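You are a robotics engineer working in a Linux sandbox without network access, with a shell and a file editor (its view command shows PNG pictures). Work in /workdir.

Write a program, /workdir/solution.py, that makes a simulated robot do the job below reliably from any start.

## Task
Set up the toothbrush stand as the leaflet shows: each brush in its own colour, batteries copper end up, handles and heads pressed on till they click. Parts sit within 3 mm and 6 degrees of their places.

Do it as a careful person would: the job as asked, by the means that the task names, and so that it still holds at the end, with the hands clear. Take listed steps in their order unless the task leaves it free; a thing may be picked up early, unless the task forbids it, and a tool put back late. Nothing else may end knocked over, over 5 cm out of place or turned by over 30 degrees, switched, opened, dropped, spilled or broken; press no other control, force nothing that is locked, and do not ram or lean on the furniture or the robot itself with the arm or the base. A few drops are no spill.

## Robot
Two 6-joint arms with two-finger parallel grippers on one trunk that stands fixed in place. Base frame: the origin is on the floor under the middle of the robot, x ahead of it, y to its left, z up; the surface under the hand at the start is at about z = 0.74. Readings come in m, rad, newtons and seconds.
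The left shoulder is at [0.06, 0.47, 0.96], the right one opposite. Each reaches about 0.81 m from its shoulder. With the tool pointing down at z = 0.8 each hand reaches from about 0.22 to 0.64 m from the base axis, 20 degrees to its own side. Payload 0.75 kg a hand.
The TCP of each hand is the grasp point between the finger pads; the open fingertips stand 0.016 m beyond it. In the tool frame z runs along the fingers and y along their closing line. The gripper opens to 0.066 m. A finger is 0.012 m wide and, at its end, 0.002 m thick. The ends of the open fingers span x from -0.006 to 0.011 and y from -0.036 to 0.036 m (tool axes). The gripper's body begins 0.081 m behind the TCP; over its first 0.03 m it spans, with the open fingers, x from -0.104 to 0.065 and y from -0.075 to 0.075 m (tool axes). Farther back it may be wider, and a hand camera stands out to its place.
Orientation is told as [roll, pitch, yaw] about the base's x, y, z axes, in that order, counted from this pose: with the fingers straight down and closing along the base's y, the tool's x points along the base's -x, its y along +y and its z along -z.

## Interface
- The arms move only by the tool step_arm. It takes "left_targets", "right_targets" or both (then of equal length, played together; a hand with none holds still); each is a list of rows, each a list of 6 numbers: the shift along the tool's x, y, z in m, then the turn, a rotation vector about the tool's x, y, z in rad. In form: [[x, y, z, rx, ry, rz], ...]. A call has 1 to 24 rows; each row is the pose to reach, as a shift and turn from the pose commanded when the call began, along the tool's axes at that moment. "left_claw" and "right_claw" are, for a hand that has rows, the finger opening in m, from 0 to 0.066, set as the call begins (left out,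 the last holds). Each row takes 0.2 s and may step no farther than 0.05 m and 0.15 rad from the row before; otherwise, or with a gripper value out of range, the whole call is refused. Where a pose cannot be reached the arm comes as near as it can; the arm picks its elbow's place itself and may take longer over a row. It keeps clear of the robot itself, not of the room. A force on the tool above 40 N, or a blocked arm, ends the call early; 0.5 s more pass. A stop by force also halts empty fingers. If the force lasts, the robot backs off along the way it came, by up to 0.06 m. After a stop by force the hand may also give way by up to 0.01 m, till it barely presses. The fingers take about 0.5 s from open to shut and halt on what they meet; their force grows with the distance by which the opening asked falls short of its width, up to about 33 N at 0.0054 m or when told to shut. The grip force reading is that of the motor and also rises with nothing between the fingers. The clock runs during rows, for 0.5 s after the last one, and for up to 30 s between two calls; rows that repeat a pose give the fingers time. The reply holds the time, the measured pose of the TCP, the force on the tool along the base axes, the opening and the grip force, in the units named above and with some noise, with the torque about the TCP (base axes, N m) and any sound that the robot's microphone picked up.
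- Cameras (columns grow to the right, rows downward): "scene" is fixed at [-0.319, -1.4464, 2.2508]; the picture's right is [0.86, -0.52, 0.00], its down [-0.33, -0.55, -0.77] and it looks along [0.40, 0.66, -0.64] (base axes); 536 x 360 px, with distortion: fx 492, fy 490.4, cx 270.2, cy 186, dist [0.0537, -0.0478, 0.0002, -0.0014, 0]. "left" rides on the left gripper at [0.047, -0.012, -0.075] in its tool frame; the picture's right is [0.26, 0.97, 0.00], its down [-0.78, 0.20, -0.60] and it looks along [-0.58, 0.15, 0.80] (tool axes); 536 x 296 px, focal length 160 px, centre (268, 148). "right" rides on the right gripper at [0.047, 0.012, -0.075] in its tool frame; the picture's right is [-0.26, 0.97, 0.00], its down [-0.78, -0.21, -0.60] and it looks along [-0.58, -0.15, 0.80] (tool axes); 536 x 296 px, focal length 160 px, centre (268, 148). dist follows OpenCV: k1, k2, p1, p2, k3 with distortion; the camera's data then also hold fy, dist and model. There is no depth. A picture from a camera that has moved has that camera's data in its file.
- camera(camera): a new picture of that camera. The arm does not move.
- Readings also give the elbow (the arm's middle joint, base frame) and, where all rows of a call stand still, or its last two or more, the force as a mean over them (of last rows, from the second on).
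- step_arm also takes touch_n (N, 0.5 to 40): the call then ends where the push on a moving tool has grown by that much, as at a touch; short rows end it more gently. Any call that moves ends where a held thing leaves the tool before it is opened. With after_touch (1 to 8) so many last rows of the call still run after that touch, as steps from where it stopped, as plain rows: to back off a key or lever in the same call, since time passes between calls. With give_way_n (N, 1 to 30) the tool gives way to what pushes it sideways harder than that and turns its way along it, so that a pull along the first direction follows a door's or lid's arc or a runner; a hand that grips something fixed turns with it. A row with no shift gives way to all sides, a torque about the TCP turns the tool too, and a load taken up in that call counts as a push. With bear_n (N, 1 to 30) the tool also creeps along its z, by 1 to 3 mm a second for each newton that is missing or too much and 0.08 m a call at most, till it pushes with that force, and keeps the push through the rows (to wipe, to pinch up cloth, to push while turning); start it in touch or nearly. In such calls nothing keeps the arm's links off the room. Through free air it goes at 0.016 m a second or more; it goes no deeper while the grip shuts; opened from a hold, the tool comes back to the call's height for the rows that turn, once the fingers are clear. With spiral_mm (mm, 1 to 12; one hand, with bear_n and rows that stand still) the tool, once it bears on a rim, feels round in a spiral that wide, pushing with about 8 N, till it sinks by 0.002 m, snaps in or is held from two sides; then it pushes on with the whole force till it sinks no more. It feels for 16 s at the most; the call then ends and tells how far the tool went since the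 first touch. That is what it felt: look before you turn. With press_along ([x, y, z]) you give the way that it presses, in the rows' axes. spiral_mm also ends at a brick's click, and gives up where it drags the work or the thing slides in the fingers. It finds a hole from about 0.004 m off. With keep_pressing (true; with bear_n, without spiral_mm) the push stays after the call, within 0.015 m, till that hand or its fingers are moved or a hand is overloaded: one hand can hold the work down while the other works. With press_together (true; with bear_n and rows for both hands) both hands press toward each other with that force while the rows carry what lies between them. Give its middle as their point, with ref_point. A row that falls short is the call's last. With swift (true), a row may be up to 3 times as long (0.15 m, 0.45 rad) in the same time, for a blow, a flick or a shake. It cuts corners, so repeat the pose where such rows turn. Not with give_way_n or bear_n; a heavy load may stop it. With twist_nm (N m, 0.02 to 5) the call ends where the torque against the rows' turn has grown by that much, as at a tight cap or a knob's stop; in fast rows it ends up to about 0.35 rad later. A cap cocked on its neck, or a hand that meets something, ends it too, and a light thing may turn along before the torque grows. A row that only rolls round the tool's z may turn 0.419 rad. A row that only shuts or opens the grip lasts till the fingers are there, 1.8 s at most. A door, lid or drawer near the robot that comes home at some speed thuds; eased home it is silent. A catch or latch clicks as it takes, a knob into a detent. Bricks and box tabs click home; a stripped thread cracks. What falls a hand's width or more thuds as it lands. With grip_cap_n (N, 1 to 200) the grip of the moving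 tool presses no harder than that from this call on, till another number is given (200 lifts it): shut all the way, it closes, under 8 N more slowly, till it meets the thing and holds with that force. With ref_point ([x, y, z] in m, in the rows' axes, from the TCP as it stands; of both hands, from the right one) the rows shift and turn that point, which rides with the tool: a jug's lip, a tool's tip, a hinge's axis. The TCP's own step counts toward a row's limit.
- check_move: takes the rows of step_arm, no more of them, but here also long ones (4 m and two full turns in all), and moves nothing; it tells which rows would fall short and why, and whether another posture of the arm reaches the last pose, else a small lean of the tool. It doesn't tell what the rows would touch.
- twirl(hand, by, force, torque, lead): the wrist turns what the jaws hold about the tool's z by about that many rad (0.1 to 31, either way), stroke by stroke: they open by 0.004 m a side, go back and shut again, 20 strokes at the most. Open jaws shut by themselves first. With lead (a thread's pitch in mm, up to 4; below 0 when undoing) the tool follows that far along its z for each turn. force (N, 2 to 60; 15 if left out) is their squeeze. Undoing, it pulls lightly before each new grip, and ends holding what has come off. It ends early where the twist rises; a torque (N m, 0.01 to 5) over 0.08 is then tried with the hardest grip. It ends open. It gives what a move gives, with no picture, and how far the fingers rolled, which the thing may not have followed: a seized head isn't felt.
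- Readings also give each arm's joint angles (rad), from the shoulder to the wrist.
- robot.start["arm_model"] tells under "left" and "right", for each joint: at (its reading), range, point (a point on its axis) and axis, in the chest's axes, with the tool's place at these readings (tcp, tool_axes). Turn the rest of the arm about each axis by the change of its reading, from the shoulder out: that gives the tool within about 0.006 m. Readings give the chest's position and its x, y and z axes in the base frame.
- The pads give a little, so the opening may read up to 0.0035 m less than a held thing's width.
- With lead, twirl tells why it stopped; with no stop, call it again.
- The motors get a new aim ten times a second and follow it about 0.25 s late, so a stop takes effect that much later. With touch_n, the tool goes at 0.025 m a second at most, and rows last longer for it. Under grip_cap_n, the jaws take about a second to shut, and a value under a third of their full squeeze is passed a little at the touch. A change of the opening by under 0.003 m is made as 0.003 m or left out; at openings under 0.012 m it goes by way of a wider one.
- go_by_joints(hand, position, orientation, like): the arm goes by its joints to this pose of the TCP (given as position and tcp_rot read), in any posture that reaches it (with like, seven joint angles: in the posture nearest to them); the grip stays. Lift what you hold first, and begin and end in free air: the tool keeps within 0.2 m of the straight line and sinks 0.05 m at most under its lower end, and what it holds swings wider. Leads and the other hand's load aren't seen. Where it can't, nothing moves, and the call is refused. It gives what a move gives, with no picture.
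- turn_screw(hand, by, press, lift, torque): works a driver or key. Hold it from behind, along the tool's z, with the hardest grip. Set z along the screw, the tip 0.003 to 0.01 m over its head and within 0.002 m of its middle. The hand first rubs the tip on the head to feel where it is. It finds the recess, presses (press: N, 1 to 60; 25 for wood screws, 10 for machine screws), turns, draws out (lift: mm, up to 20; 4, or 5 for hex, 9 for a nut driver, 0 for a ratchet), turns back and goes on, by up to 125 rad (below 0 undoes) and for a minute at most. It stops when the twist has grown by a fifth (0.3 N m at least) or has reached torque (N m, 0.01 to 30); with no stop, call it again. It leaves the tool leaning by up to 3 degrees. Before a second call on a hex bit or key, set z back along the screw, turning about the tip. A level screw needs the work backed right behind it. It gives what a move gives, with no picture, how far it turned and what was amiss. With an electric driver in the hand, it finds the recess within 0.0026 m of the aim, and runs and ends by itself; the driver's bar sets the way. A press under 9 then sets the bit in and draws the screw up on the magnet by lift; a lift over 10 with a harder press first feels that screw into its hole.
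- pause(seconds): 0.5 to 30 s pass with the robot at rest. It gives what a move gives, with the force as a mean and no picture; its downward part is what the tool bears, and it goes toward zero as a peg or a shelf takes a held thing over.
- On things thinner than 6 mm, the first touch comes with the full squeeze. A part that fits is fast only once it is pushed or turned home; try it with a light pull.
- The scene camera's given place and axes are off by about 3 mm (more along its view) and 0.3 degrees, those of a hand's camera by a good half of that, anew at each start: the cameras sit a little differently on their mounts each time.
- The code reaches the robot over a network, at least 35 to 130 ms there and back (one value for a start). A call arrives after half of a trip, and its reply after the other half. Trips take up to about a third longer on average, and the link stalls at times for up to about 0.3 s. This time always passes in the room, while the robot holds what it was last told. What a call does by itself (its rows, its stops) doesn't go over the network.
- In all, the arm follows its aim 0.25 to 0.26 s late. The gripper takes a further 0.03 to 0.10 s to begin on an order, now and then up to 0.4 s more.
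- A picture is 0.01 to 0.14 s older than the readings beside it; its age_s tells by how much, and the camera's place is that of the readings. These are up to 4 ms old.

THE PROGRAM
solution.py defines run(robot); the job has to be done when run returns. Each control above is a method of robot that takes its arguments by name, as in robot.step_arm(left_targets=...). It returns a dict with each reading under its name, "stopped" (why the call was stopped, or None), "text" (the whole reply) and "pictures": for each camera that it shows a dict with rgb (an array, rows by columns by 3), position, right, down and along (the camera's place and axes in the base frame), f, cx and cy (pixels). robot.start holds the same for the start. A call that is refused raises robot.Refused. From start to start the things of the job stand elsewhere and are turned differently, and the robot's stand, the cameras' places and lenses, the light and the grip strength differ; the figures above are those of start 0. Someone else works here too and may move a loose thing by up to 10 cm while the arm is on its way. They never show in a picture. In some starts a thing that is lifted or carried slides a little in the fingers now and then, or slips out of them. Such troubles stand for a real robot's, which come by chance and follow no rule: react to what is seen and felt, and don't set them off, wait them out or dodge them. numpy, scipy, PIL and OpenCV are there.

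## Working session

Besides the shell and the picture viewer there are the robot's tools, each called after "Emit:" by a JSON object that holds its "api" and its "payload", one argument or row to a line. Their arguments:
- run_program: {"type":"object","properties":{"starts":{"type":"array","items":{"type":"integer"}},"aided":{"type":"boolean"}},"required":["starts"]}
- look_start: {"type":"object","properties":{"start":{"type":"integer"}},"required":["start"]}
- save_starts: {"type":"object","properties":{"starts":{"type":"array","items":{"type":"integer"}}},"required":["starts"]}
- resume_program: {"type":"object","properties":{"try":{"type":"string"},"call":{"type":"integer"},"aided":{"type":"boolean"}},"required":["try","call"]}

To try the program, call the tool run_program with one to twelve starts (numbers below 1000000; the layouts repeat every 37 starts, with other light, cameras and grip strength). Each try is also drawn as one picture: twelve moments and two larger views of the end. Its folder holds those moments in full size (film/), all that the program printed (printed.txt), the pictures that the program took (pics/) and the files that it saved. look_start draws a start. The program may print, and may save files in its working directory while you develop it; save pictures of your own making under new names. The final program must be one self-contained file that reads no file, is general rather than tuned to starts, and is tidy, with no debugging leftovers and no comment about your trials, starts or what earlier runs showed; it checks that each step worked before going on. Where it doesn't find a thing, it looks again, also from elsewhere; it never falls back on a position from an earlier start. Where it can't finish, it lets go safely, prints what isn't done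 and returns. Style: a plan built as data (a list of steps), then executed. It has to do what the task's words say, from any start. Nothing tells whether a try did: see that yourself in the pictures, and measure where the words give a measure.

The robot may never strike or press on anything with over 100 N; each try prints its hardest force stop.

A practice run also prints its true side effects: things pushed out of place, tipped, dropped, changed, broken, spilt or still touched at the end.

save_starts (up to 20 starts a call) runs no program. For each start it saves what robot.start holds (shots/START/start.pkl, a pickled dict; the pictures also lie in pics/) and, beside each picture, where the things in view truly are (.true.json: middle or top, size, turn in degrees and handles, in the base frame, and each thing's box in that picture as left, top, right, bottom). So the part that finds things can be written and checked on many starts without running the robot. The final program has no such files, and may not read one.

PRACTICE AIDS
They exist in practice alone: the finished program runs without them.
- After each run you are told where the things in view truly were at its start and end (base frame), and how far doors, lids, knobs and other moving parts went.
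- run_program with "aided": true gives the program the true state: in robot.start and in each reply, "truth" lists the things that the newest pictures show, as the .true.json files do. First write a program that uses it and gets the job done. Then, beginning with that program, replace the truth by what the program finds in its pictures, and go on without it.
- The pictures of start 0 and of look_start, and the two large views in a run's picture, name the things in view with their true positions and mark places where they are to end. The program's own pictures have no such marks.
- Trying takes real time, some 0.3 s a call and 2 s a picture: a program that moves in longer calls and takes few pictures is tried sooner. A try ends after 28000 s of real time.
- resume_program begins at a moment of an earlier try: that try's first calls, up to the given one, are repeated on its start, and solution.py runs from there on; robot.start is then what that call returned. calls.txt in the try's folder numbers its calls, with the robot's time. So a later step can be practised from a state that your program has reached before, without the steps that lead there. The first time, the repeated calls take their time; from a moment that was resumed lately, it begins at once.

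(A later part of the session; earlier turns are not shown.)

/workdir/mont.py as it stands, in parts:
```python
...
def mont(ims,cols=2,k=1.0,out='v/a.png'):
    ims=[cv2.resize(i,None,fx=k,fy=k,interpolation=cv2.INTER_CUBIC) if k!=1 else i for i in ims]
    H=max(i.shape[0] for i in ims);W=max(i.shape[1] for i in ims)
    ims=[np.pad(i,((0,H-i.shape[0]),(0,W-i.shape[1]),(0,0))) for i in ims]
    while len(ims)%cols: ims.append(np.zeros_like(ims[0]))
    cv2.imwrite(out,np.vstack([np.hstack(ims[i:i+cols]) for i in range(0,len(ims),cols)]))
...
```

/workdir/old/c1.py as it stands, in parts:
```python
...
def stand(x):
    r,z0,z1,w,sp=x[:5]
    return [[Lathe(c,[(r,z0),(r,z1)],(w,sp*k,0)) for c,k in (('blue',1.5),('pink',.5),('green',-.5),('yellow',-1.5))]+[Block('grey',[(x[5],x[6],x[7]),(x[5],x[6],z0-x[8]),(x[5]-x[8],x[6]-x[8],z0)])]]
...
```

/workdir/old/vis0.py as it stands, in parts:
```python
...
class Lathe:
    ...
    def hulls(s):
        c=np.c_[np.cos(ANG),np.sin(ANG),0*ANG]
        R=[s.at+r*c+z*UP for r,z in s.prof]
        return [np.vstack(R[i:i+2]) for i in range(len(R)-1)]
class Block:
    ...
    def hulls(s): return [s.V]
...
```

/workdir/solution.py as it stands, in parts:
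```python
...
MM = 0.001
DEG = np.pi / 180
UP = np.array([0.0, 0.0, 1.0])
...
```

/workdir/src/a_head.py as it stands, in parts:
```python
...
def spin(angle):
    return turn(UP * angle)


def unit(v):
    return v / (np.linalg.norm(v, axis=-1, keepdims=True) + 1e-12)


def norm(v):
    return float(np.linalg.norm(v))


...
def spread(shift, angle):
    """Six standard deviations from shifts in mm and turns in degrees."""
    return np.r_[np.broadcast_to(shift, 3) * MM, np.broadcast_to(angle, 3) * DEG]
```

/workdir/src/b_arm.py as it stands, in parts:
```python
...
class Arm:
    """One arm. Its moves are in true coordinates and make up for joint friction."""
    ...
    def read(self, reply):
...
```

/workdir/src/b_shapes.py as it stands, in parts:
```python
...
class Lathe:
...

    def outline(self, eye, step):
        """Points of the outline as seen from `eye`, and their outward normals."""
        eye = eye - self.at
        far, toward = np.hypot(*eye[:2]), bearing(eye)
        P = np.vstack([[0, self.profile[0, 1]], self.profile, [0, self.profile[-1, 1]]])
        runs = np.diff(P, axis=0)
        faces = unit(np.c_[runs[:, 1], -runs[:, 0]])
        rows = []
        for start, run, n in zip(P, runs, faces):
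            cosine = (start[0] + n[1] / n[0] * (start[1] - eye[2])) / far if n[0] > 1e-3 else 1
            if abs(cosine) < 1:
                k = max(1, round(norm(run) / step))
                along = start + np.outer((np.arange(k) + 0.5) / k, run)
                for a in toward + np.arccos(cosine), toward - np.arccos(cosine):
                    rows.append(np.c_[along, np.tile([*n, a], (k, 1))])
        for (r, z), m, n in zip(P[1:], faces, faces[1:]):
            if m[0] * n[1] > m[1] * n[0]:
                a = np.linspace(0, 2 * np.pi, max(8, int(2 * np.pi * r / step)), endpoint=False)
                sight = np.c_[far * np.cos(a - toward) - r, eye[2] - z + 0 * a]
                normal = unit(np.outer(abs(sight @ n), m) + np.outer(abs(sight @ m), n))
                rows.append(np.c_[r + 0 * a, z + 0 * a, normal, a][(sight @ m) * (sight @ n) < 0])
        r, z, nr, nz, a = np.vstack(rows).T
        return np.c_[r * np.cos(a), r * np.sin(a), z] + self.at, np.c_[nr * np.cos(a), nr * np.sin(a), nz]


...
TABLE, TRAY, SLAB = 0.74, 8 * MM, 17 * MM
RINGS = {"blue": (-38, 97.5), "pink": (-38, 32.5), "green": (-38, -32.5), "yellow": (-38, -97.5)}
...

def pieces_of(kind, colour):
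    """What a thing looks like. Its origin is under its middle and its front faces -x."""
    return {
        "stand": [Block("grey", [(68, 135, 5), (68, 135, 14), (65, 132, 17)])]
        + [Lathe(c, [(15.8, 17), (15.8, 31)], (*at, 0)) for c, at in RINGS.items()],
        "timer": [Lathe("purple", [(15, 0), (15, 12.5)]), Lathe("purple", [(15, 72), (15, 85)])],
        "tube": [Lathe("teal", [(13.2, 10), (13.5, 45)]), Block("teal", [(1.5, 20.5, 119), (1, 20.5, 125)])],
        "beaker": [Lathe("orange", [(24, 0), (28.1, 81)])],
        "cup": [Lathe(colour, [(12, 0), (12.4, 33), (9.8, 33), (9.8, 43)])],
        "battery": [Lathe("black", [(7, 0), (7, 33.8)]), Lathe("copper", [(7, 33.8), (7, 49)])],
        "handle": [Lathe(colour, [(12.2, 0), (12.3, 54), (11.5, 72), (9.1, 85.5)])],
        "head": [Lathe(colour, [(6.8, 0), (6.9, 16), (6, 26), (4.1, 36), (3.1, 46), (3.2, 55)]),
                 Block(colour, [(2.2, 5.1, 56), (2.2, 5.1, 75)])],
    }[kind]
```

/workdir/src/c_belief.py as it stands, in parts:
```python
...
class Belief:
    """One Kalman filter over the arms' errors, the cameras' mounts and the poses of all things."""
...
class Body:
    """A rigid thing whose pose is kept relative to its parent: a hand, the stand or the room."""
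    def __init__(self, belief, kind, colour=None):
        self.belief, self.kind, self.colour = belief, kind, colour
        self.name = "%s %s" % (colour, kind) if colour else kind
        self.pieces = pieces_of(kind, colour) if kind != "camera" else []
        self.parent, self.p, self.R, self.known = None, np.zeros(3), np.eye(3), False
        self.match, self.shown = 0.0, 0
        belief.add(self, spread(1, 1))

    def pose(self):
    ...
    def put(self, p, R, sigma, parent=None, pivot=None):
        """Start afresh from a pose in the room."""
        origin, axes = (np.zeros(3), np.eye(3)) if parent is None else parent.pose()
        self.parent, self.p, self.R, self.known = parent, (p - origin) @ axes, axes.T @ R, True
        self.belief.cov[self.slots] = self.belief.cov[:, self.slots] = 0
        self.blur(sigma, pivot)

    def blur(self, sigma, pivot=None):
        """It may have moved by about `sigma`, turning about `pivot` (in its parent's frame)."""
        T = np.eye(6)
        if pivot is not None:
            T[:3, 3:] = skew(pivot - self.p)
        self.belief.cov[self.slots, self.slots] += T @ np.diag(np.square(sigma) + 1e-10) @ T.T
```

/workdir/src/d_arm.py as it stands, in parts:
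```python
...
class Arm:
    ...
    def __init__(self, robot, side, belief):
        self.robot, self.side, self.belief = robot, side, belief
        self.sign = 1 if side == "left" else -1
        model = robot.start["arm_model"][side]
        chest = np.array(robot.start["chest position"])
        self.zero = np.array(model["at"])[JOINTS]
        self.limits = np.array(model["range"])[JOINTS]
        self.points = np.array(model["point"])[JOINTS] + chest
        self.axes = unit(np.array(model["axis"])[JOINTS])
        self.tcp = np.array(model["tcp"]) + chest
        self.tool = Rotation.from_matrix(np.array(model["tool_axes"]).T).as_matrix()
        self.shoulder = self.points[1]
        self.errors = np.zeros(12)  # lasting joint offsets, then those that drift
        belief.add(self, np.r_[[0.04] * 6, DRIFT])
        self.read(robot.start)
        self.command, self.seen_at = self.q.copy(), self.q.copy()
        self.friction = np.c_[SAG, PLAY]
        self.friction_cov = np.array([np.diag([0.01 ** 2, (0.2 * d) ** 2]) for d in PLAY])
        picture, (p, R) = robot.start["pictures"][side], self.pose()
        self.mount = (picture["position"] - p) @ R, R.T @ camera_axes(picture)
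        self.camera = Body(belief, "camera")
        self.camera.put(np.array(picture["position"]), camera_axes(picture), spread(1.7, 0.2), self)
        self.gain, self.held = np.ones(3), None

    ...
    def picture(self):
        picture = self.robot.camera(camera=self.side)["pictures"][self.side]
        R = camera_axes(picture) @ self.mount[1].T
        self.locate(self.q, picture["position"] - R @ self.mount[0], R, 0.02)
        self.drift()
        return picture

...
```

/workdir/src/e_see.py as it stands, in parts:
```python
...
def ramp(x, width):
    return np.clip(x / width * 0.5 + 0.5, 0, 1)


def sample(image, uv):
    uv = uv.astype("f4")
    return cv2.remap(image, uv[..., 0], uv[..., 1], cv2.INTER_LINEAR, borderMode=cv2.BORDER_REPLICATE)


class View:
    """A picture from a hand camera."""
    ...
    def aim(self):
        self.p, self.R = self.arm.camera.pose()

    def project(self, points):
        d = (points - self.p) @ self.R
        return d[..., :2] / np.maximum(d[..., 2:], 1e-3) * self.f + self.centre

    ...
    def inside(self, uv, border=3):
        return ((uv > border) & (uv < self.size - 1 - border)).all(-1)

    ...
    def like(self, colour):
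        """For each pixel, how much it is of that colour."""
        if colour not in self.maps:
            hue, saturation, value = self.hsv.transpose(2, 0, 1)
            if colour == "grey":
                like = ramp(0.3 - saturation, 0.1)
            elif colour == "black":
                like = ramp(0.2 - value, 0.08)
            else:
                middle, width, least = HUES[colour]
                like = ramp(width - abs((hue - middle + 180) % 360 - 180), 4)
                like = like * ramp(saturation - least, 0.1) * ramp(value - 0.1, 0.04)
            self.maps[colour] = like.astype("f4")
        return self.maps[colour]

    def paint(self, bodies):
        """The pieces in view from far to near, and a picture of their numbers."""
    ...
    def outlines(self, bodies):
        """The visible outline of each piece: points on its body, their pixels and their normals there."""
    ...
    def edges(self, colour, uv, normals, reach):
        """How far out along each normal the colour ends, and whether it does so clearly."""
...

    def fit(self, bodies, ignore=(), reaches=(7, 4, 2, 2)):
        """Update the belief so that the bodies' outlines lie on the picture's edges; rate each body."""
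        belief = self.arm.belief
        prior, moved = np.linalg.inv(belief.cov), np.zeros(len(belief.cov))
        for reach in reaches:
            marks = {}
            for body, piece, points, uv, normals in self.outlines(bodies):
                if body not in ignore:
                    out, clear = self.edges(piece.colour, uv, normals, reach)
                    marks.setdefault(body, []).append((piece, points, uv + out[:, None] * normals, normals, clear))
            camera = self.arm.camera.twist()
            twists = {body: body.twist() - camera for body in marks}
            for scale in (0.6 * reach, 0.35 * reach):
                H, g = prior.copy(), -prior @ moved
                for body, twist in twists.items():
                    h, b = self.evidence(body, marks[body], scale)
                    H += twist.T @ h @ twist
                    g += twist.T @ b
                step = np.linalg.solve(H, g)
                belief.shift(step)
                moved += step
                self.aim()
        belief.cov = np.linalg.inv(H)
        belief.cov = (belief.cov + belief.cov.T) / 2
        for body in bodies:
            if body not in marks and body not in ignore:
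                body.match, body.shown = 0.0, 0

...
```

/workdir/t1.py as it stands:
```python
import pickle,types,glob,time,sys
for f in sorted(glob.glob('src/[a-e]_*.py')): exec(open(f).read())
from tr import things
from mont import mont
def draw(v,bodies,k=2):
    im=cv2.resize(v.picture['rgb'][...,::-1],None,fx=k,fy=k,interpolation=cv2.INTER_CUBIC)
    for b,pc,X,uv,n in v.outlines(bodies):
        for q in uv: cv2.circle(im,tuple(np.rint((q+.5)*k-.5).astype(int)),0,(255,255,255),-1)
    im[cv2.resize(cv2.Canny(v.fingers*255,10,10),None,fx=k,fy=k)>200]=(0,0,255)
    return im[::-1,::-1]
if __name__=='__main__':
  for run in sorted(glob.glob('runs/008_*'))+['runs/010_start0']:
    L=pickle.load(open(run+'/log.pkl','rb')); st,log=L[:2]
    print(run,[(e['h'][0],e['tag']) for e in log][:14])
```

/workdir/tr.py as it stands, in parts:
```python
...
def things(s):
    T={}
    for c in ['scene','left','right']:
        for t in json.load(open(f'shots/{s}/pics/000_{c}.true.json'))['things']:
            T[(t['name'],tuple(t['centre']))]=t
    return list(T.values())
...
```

```bash
cd /workdir && rm src/b_arm.py && python3 - <<'EOF'
s=open('src/e_see.py').read()
s=s.replace('''    def fit(self, bodies, ignore=(), reaches=(7, 4, 2, 2)):
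        """Update the belief so that the bodies' outlines lie on the picture's edges; rate each body."""
        belief = self.arm.belief
        prior, moved = np.linalg.inv(belief.cov), np.zeros(len(belief.cov))
        for reach in reaches:
            marks = {}
            for body, piece, points, uv, normals in self.outlines(bodies):
                if body not in ignore:
                    out, clear = self.edges(piece.colour, uv, normals, reach)
                    marks.setdefault(body, []).append((piece, points, uv + out[:, None] * normals, normals, clear))
''','''    def marks(self, bodies, ignore, reach):
        """For each body and piece: outline points, where the picture has them, normals, and which are clear."""
        marks = {}
        for body, piece, points, uv, normals in self.outlines(bodies):
            if body not in ignore:
                out, clear = self.edges(piece.colour, uv, normals, reach)
                marks.setdefault(body, []).append((piece, points, uv + out[:, None] * normals, normals, clear))
        return marks

    def fit(self, bodies, ignore=(), guide=None):
        """Update the belief so that the bodies' outlines lie on the picture's edges; rate each body.

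        A guide, made of rough marks, brings the outlines near first.
        """
        belief = self.arm.belief
        self.aim()
        prior, moved = np.linalg.inv(belief.cov), np.zeros(len(belief.cov))
        for reach in (200, 7, 7, 4, 2, 2) if guide else (7, 4, 2, 2):
            marks = guide if reach == 200 else self.marks(bodies, ignore, reach)
''')
s=s.replace('''            elif colour == "black":
''','''            elif colour == "speckle":
                rough = cv2.blur(abs(value - cv2.blur(value, (7, 7))), (7, 7)) / (cv2.blur(value, (7, 7)) + 0.1)
                like = self.like("grey") * ramp(rough - 0.04, 0.02) * ramp(value - 0.2, 0.1)
            elif colour == "black":
''')
open('src/e_see.py','w').write(s)
EOF
cat > src/f_find.py <<'EOF'


# ---------------------------------------------------------------- finding

GRID = np.stack(np.meshgrid(np.arange(0.17, 0.9, 0.003), np.arange(-0.62, 0.7, 0.003), 0), -1).reshape(-1, 3)


def seen_share(view, image, points):
    """An image's value at points of the room, and which of them the view shows."""
    uv = view.project(points).reshape(len(points), -1, 2)
    shown = view.inside(uv, 0) & (sample(view.fingers, uv) == 0)
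    return sample(image, uv) * shown, shown


def search_stand(view):
    """The stand's likeliest pose in one view, as (score, place, axes)."""
    soft = {c: cv2.GaussianBlur(cv2.morphologyEx(view.like(c), cv2.MORPH_CLOSE, np.ones((13, 13))), (0, 0), 3)
            for c in RINGS}
    rings = {c: np.array([*at, 26]) * MM for c, at in RINGS.items()}
    slab = np.array([(x, y, 17) for x in (-60, 5, 55) for y in (-125, -65, 0, 65, 125)]) * MM
    best = (0, None, None)
    for anchor in "pink", "green":
        spots = GRID + UP * (TABLE + 26 * MM)
        values = seen_share(view, soft[anchor], spots.reshape(len(spots) // 440, 440, 3))[0].ravel()
        spots = spots[np.argsort(-values)[:1500]]
        for yaw in np.arange(-75, 76, 3) * DEG:
            for scale in 0.88, 1, 1.12:
                axes = spin(yaw) * [scale, scale, 1]
                origin = (spots - axes @ rings[anchor])[:, None]
                colours = sum(seen_share(view, soft[c], origin + axes @ rings[c])[0][:, 0] for c in RINGS) / 4
                speckle, shown = seen_share(view, view.like("speckle"), origin + slab @ axes.T)
                score = colours * speckle.sum(1) / (shown.sum(1) + 2)
                if score.max() > best[0]:
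                    best = (score.max(), origin[score.argmax(), 0], spin(yaw))
    return best


def stand_guide(view, stand, p, R):
    """Rough marks that lead the stand's outline to a pose found in this view."""
    points = np.repeat([piece.middle for piece in stand.pieces[1:]], 2, axis=0)
    normals = np.tile(np.eye(2), (4, 1))
    return {stand: [(stand.pieces[0], points, view.project(p + points @ R.T), normals, np.ones(8, bool))]}


def likeness(view, maps, body, feet, axes):
    """How well a view fits the body with its foot and axis so, and how much of it would show."""
    sight = feet + axes * body.height / 2 - view.p
    margin = 2.5 * np.linalg.norm(sight, axis=1, keepdims=True) / view.f + 1 * MM
    sight = unit(sight)
    side = unit(np.cross(axes, sight))
    along, steep = np.cross(sight, side), abs((axes * sight).sum(1, keepdims=True))
    score, count, whole = 0, 0, 0
    for k, piece in enumerate(body.pieces):
        low, high = piece.hulls[..., 2].min(), piece.hulls[..., 2].max()
        levels = np.linspace(low + 2 * MM, high - 2 * MM, 2 + int((high - low) / 0.012))
        radii = piece.radius(levels)
        inner = [feet + axes * z + side * r * u for z, r in zip(levels, radii) for u in (-0.55, 0, 0.55)]
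        outer = [feet + axes * z + side * (r + margin) * u for z, r in zip(levels, radii) for u in (-1, 1)]
        ends = [(feet + axes * z + along * u * (r * steep + margin), feet + axes * z + along * u * (r * steep - margin))
                for z, r, u in ((low, radii[0], -1), (high, radii[-1], 1))]
        ends = ends[:1] * (k == 0) + ends[1:] * (k == len(body.pieces) - 1)
        inner, outer = inner + [end[1] for end in ends] * 2, outer + [end[0] for end in ends] * 2
        (a, shown), (b, clear) = (seen_share(view, maps[piece.colour], np.stack(x, 1)) for x in (inner, outer))
        score = score + (a.sum(1) - b.sum(1) * shown.sum(1) / np.maximum(clear.sum(1), 1) * 1.2)
        count, whole = count + shown.sum(1), whole + len(inner)
    return score / whole, count / whole


def search_part(views, part, others, lying=False):
    """A part's likeliest pose in some views, apart from the other things, as (score, foot, axis)."""
    main = max(part.pieces, key=lambda piece: np.ptp(piece.hulls[..., 2]) * (piece.colour != "black"))
    middles = GRID + UP * (TABLE + TRAY + (part.radius - 4 * MM if lying else main.middle[2]))
    maps, votes = [], 0
    for view in views:
        layers, numbers = view.paint(others)
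        colours = np.array([piece.colour for _, piece, _, _ in layers] + ["finger", ""])[numbers]
        maps.append({piece.colour: view.like(piece.colour)
                     * (1 - cv2.dilate((colours == piece.colour).astype("f4"), np.ones((3, 3))))
                     for piece in part.pieces})
        votes = votes + seen_share(view, maps[-1][main.colour], middles.reshape(-1, 440, 3))[0].ravel()
    middles = middles[np.argsort(-votes)[:min(2500, np.count_nonzero(votes > 0.3) + 1)]]
    best = (0, None, None)
    for axis in [spin(a)[:, 0] for a in np.arange(0, 360, 10) * DEG] if lying else [UP]:
        feet, axes = middles - axis * main.middle[2], np.tile(axis, (len(middles), 1))
        scores, shown = np.sum([likeness(v, m, part, feet, axes) for v, m in zip(views, maps)], 0)
        scores = scores / (np.maximum(shown, 1) + 0.3)
        if scores.max() > best[0]:
            best = (scores.max(), feet[scores.argmax()], axis)
    return best
EOF
python3 - <<'EOF'
s=open('/workdir/src/b_shapes.py').read()
s=s.replace('''    def outline(self, eye, step):
        """Points''','''    def radius(self, z):
        return np.interp(z, self.profile[:, 1], self.profile[:, 0])

    def outline(self, eye, step):
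        """Points''')
s=s.replace('''    def outline(self, eye, step):
        corners =''','''    def radius(self, z):
        return 0 * z + 0.8 * self.hulls[..., 1].max()

    def outline(self, eye, step):
        corners =''')
open('/workdir/src/b_shapes.py','w').write(s)
s=open('/workdir/src/c_belief.py').read()
s=s.replace('''        self.match, self.shown = 0.0, 0
''','''        self.match, self.shown = 0.0, 0
        self.height, self.radius = np.array(SIZES.get(kind, (0, 0))) * MM
''')
open('/workdir/src/c_belief.py','w').write(s)
s=open('/workdir/src/b_shapes.py').read()
s=s.replace('''

def pieces_of''','''SIZES = {"timer": (85, 15), "tube": (125, 14), "beaker": (81, 28), "cup": (43, 12.5), "battery": (50, 7),
         "handle": (104, 12.5), "head": (75, 7)}  # height and radius


def pieces_of''')
open('/workdir/src/b_shapes.py','w').write(s)
s=open('/workdir/src/f_find.py').read()
s=s.replace('np.arange(-0.62, 0.7, 0.003)','np.linspace(-0.62, 0.7, 440)').replace('np.meshgrid(np.arange(0.17, 0.9, 0.003), np.linspace(-0.62, 0.7, 440), 0)','np.meshgrid(np.linspace(0.17, 0.9, 244), np.linspace(-0.62, 0.7, 440), 0)')
s=s.replace('spots.reshape(len(spots) // 440, 440, 3)','spots.reshape(-1, 440, 3)')
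open('/workdir/src/f_find.py','w').write(s)
EOF
sed -i 's/\[a-e\]_/[a-f]_/' t1.py
cat > t2.py <<'EOF'
from t1 import *
runs=sorted(glob.glob('runs/008_*'))+['runs/010_start0']
def balance(v,stand):
    layers,numbers=v.paint([stand]); m=cv2.erode((numbers==0).astype('u1'),np.ones((7,7)))>0
    px=v.picture['rgb'][m].astype(float); px=px[(px.max(1)<245)&(px.max(1)>50)]
    if len(px)>200: c=px.mean(0); v.arm.gain=c.mean()/c; v.balance()
def load(run,verbose=True):
    st,log=pickle.load(open(run+'/log.pkl','rb'))[:2]; s=int(run.split('start')[1]); T=things(s)
    B=Belief(); rb=types.SimpleNamespace(start=st); A={h:Arm(rb,h,B) for h in ('left','right')}; S=Body(B,'stand')
    def view(e):
        a=A[e['h']]; a.q=e['q']; a.gap=e.get('gap',.066); rb.camera=lambda camera:{'pictures':{camera:e['pic']}}; return View(a,a.picture())
    out=[]; VS=[]
    for e in log:
        if e['tag']!='stand': continue
        v=view(e); t=time.time(); sc,p,R=search_stand(v); t=time.time()-t
        if not S.known: S.put(p,R,spread([60,60,0.1],[.05,.05,20]))
        v.fit([S],guide=stand_guide(v,S,p,R)); balance(v,S); out.append('%.2f/%.2f'%(sc,S.match)); VS.append(v)
    tr=[t for t in T if 'stand' in t['name']][0]
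    if verbose: print(run,' '.join(out),'t%.1f'%t,'err',((S.p[:2]-tr['centre'][:2])*1e3).round(1),round(S.yaw()/DEG-tr['yaw']-90,1))
    if verbose: print('   ',[(np.degrees(a.errors[:6]).round(1).tolist(),((a.camera.p-a.mount[0])*1e3).round(1).tolist(),a.gain.round(2).tolist()) for a in A.values()])
    bodies=[S]; VT=[]
    for h,kinds in (('left',[('beaker',None),('timer',None)]+[('cup',c) for c in RINGS]+[('battery',None)]*4),('right',[('tube',None)]+[('handle',c) for c in RINGS]+[('head',c) for c in RINGS])):
        E=[e for e in log if e['h']==h and e['tag']=='tray']; V=[view(e) for e in (E if len(E)<4 else E[3:9:3])]
        if h=='right': V+= [VS[5]]
        out=[]
        for k,c in kinds:
            b=Body(B,k,c); sc,f,ax=search_part(V,b,bodies)
            if f is None: out.append(k+' none'); continue
            b.put(f,np.eye(3),spread([6,6,.3],[.2,.2,3])); bodies.append(b)
            d=min([norm(f[:2]-t['centre'][:2]) for t in T if t['name'].split()[-1]==k]+[9]); out.append('%s %.2f %.0f'%(k[:4],sc,min(d*1e3,99)))
        if verbose: print('   ',' | '.join(out))
        for e in E:
            v=view(e); v.fit(bodies); VT.append(v)
        if verbose: print('   ',' '.join('%s %.0f'%(b.kind[:3],min([norm(b.p[:2]-t['centre'][:2])*1e3 for t in T if t['name'].split()[-1]==b.kind]+[99])) for b in bodies[-len(kinds):]))
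    return A,bodies,VS,VT
if __name__=='__main__':
  ims=[]
  for run in runs:
    A,bodies,VS,VT=load(run); ims+=[draw(VT[1],bodies)[200:]]
  mont(ims[:6],2,.9)
EOF
python3 t2.py
```

```text
runs/008_start1 0.81/0.85 0.80/0.87 0.85/0.87 0.87/0.90 0.79/0.98 0.53/0.72 0.39/0.76 0.79/0.94 0.86/0.86 0.48/0.91 t0.8 err [-1.7 -0. ] -0.3
    [([1.4, 0.1, -0.4, -2.6, -0.1, 2.7], [-0.6, 0.6, -0.5], [1.06, 0.97, 0.98]), ([-1.6, -1.1, 1.2, 3.6, 1.3, -0.5], [0.2, -0.1, -1.0], [0.96, 0.98, 1.07])]
    beak 0.85 2 | time 0.85 5 | cup 0.90 3 | cup 0.85 3 | cup 0.86 5 | cup 0.86 3 | batt 0.75 6 | batt 0.74 6 | batt 0.71 6 | batt 0.57 4
    bea 4 tim 3 cup 2 cup 1 cup 3 cup 1 bat 1 bat 1 bat 2 bat 3
    tube 0.61 26 | hand 0.58 7 | hand 0.59 6 | hand 0.56 10 | hand 0.46 60 | head 0.43 99 | head 0.25 99 | head 0.24 4 | head 0.28 65
    tub 9 han 7 han 10 han 7 han 62 hea 99 hea 99 hea 6 hea 64
runs/008_start13 0.78/0.79 0.64/0.88 0.87/0.95 0.85/0.93 0.82/0.98 0.80/0.87 0.52/0.90 0.83/0.96 0.87/0.93 0.82/0.97 t0.8 err [ 1.7 -8.6] -0.4
    [([-1.3, -0.6, 0.5, 5.3, -1.5, 1.8], [0.0, 0.3, -0.5], [0.98, 0.99, 1.03]), ([-0.8, -0.2, 0.4, -0.6, 1.0, 2.3], [-0.8, -0.5, 0.1], [0.97, 0.99, 1.04])]
    beak 0.89 10 | time 0.88 9 | cup 0.91 11 | cup 0.87 10 | cup 0.89 10 | cup 0.85 10 | batt 0.69 9 | batt 0.68 9 | batt 0.27 13 | batt 0.18 99
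    bea 11 tim 11 cup 10 cup 9 cup 11 cup 10 bat 8 bat 8 bat 8 bat 99
    tube 0.78 14 | hand 0.82 11 | hand 0.75 10 | hand 0.73 55 | hand 0.62 58 | head 0.69 9 | head 0.42 99 | head 0.45 59 | head 0.50 99
    tub 13 han 11 han 12 han 56 han 55 hea 10 hea 99 hea 57 hea 99
runs/008_start20 0.83/0.84 0.87/0.89 0.82/0.95 0.87/0.92 0.86/0.95 0.82/0.89 0.85/0.88 0.58/0.90 0.65/0.82 0.84/0.93 t0.7 err [ 0.5 -1.4] -0.3
    [([-0.9, -0.4, 0.2, 2.9, 0.1, -0.7], [-0.4, -0.6, -0.7], [0.92, 0.98, 1.12]), ([-0.7, -0.9, 0.8, 2.0, 0.1, 0.3], [1.0, 0.1, -1.4], [0.91, 0.98, 1.14])]
    beak 0.80 5 | time 0.89 6 | cup 0.88 4 | cup 0.84 2 | cup 0.85 2 | cup 0.80 1 | batt 0.78 99 | batt 0.77 63 | batt 0.75 8 | batt 0.66 5
    bea 1 tim 1 cup 1 cup 1 cup 1 cup 0 bat 99 bat 64 bat 5 bat 3
    tube 0.65 11 | hand 0.70 3 | hand 0.66 6 | hand 0.67 5 | hand 0.55 60 | head 0.56 3 | head 0.29 0 | head 0.38 3 | head 0.39 65
    tub 3 han 3 han 4 han 3 han 61 hea 2 hea 2 hea 2 hea 63
runs/008_start27 0.85/0.76 0.87/0.90 0.76/0.90 0.87/0.93 0.88/0.92 0.86/0.84 0.85/0.92 0.42/0.89 0.60/0.79 0.86/0.96 t0.8 err [-8.8  1.6] 0.6
    [([0.0, -0.2, 0.2, -0.1, 2.8, 0.4], [0.0, -1.0, -0.7], [0.97, 1.01, 1.02]), ([1.1, 0.4, -0.4, -2.0, 1.4, 1.2], [-0.5, 0.7, -0.2], [0.96, 1.0, 1.04])]
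    beak 0.90 14 | time 0.86 18 | cup 0.91 11 | cup 0.83 11 | cup 0.86 11 | cup 0.79 10 | batt 0.60 15 | batt 0.60 16 | batt 0.57 15 | batt 0.54 14
    bea 10 tim 11 cup 10 cup 11 cup 9 cup 10 bat 11 bat 11 bat 10 bat 10
    tube 0.70 11 | hand 0.76 11 | hand 0.70 8 | hand 0.62 68 | hand 0.53 63 | head 0.64 3 | head 0.34 3 | head 0.41 65 | head 0.41 99
    tub 8 han 8 han 7 han 66 han 63 hea 5 hea 5 hea 65 hea 99
runs/008_start28 0.79/0.91 0.86/0.81 0.87/0.95 0.87/0.86 0.87/0.89 0.75/0.83 0.63/0.89 0.79/0.97 0.81/0.82 0.71/0.91 t0.7 err [-2.5 -5.4] -0.4
    [([2.1, -0.4, 0.3, -2.2, -2.1, -4.4], [0.1, -1.4, -0.4], [0.94, 1.0, 1.06]), ([0.6, 0.0, 0.2, -2.5, 1.6, -2.2], [-0.2, 0.6, -0.7], [0.98, 1.0, 1.03])]
    beak 0.81 15 | time 0.84 11 | cup 0.91 8 | cup 0.78 12 | cup 0.87 7 | cup 0.85 9 | batt 0.68 8 | batt 0.66 7 | batt 0.63 11 | batt 0.56 12
    bea 10 tim 10 cup 9 cup 8 cup 9 cup 9 bat 6 bat 7 bat 7 bat 7
    tube 0.65 26 | hand 0.70 19 | hand 0.78 17 | hand 0.65 56 | hand 0.53 58 | head 0.57 12 | head 0.42 12 | head 0.44 56 | head 0.38 99
    tub 17 han 13 han 16 han 58 han 57 hea 13 hea 11 hea 58 hea 99
runs/008_start8 0.81/0.90 0.87/0.95 0.72/0.95 0.87/0.92 0.86/0.97 0.84/0.83 0.87/0.95 0.64/0.95 0.87/0.92 0.86/0.98 t0.7 err [1.1 6. ] 0.8
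    [([-0.4, 0.2, -0.0, -0.7, 0.7, 0.4], [-1.2, 0.4, 0.3], [0.95, 1.0, 1.06]), ([-0.2, -0.6, 0.5, 1.7, -0.7, 1.6], [0.7, 0.3, -0.8], [0.97, 1.0, 1.03])]
    beak 0.87 11 | time 0.86 10 | cup 0.91 9 | cup 0.86 9 | cup 0.87 8 | cup 0.80 8 | batt 0.57 10 | batt 0.55 10 | batt 0.53 12 | batt 0.50 10
    bea 10 tim 8 cup 8 cup 10 cup 6 cup 9 bat 9 bat 10 bat 8 bat 8
    tube 0.68 11 | hand 0.69 6 | hand 0.57 5 | hand 0.61 72 | hand 0.49 60 | head 0.49 3 | head 0.21 7 | head 0.32 68 | head 0.30 99
    tub 6 han 6 han 5 han 70 han 59 hea 5 hea 5 hea 69 hea 99
runs/010_start0 0.81/0.73 0.81/0.81 0.79/0.84 0.86/0.85 0.87/0.82 0.81/0.76 0.80/0.90 0.81/0.96 0.84/0.82 0.71/0.81 t0.7 err [-2.7 -4.4] -0.6
    [([0.4, -0.3, 0.3, 1.1, -0.5, -2.9], [0.6, -0.5, -0.3], [0.93, 0.99, 1.1]), ([-1.1, -0.7, 1.0, 2.2, 1.1, -1.0], [-0.1, -0.4, -0.5], [0.96, 0.99, 1.06])]
    beak 0.79 10 | time 0.75 7 | cup 0.85 7 | cup 0.85 6 | cup 0.76 6 | cup 0.81 5 | batt 0.64 5 | batt 0.60 56 | batt 0.58 6 | batt 0.57 99
    bea 5 tim 7 cup 5 cup 2 cup 7 cup 4 bat 5 bat 61 bat 5 bat 99
    tube 0.69 17 | hand 0.72 13 | hand 0.73 12 | hand 0.75 12 | hand 0.69 61 | head 0.52 9 | head 0.52 9 | head 0.53 9 | head 0.33 71
    tub 6 han 6 han 8 han 5 han 59 hea 6 hea 5 hea 5 hea 62
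```

```bash
cd /workdir && cat > t3.py <<'EOF'
from t2 import *
ims=[]
for run in runs:
    A,bodies,VS,VT=load(run,False)
    for v in (VT[1],VT[-1] if '008' in run else VT[12]):
        v.aim(); ims.append(draw(v,bodies)[140:,100:1000])
mont(ims[:8],2,1)
EOF
sed -i 's/v=view(e); v.fit(bodies); VT.append(v)/v=view(e); v.fit(bodies); VT.append(v); v.im=draw(v,bodies)/' t2.py; sed -i 's/v.aim(); ims.append(draw(v,bodies)/ims.append(v.im/' t3.py; python3 t3.py
```

```text
(no output)
```

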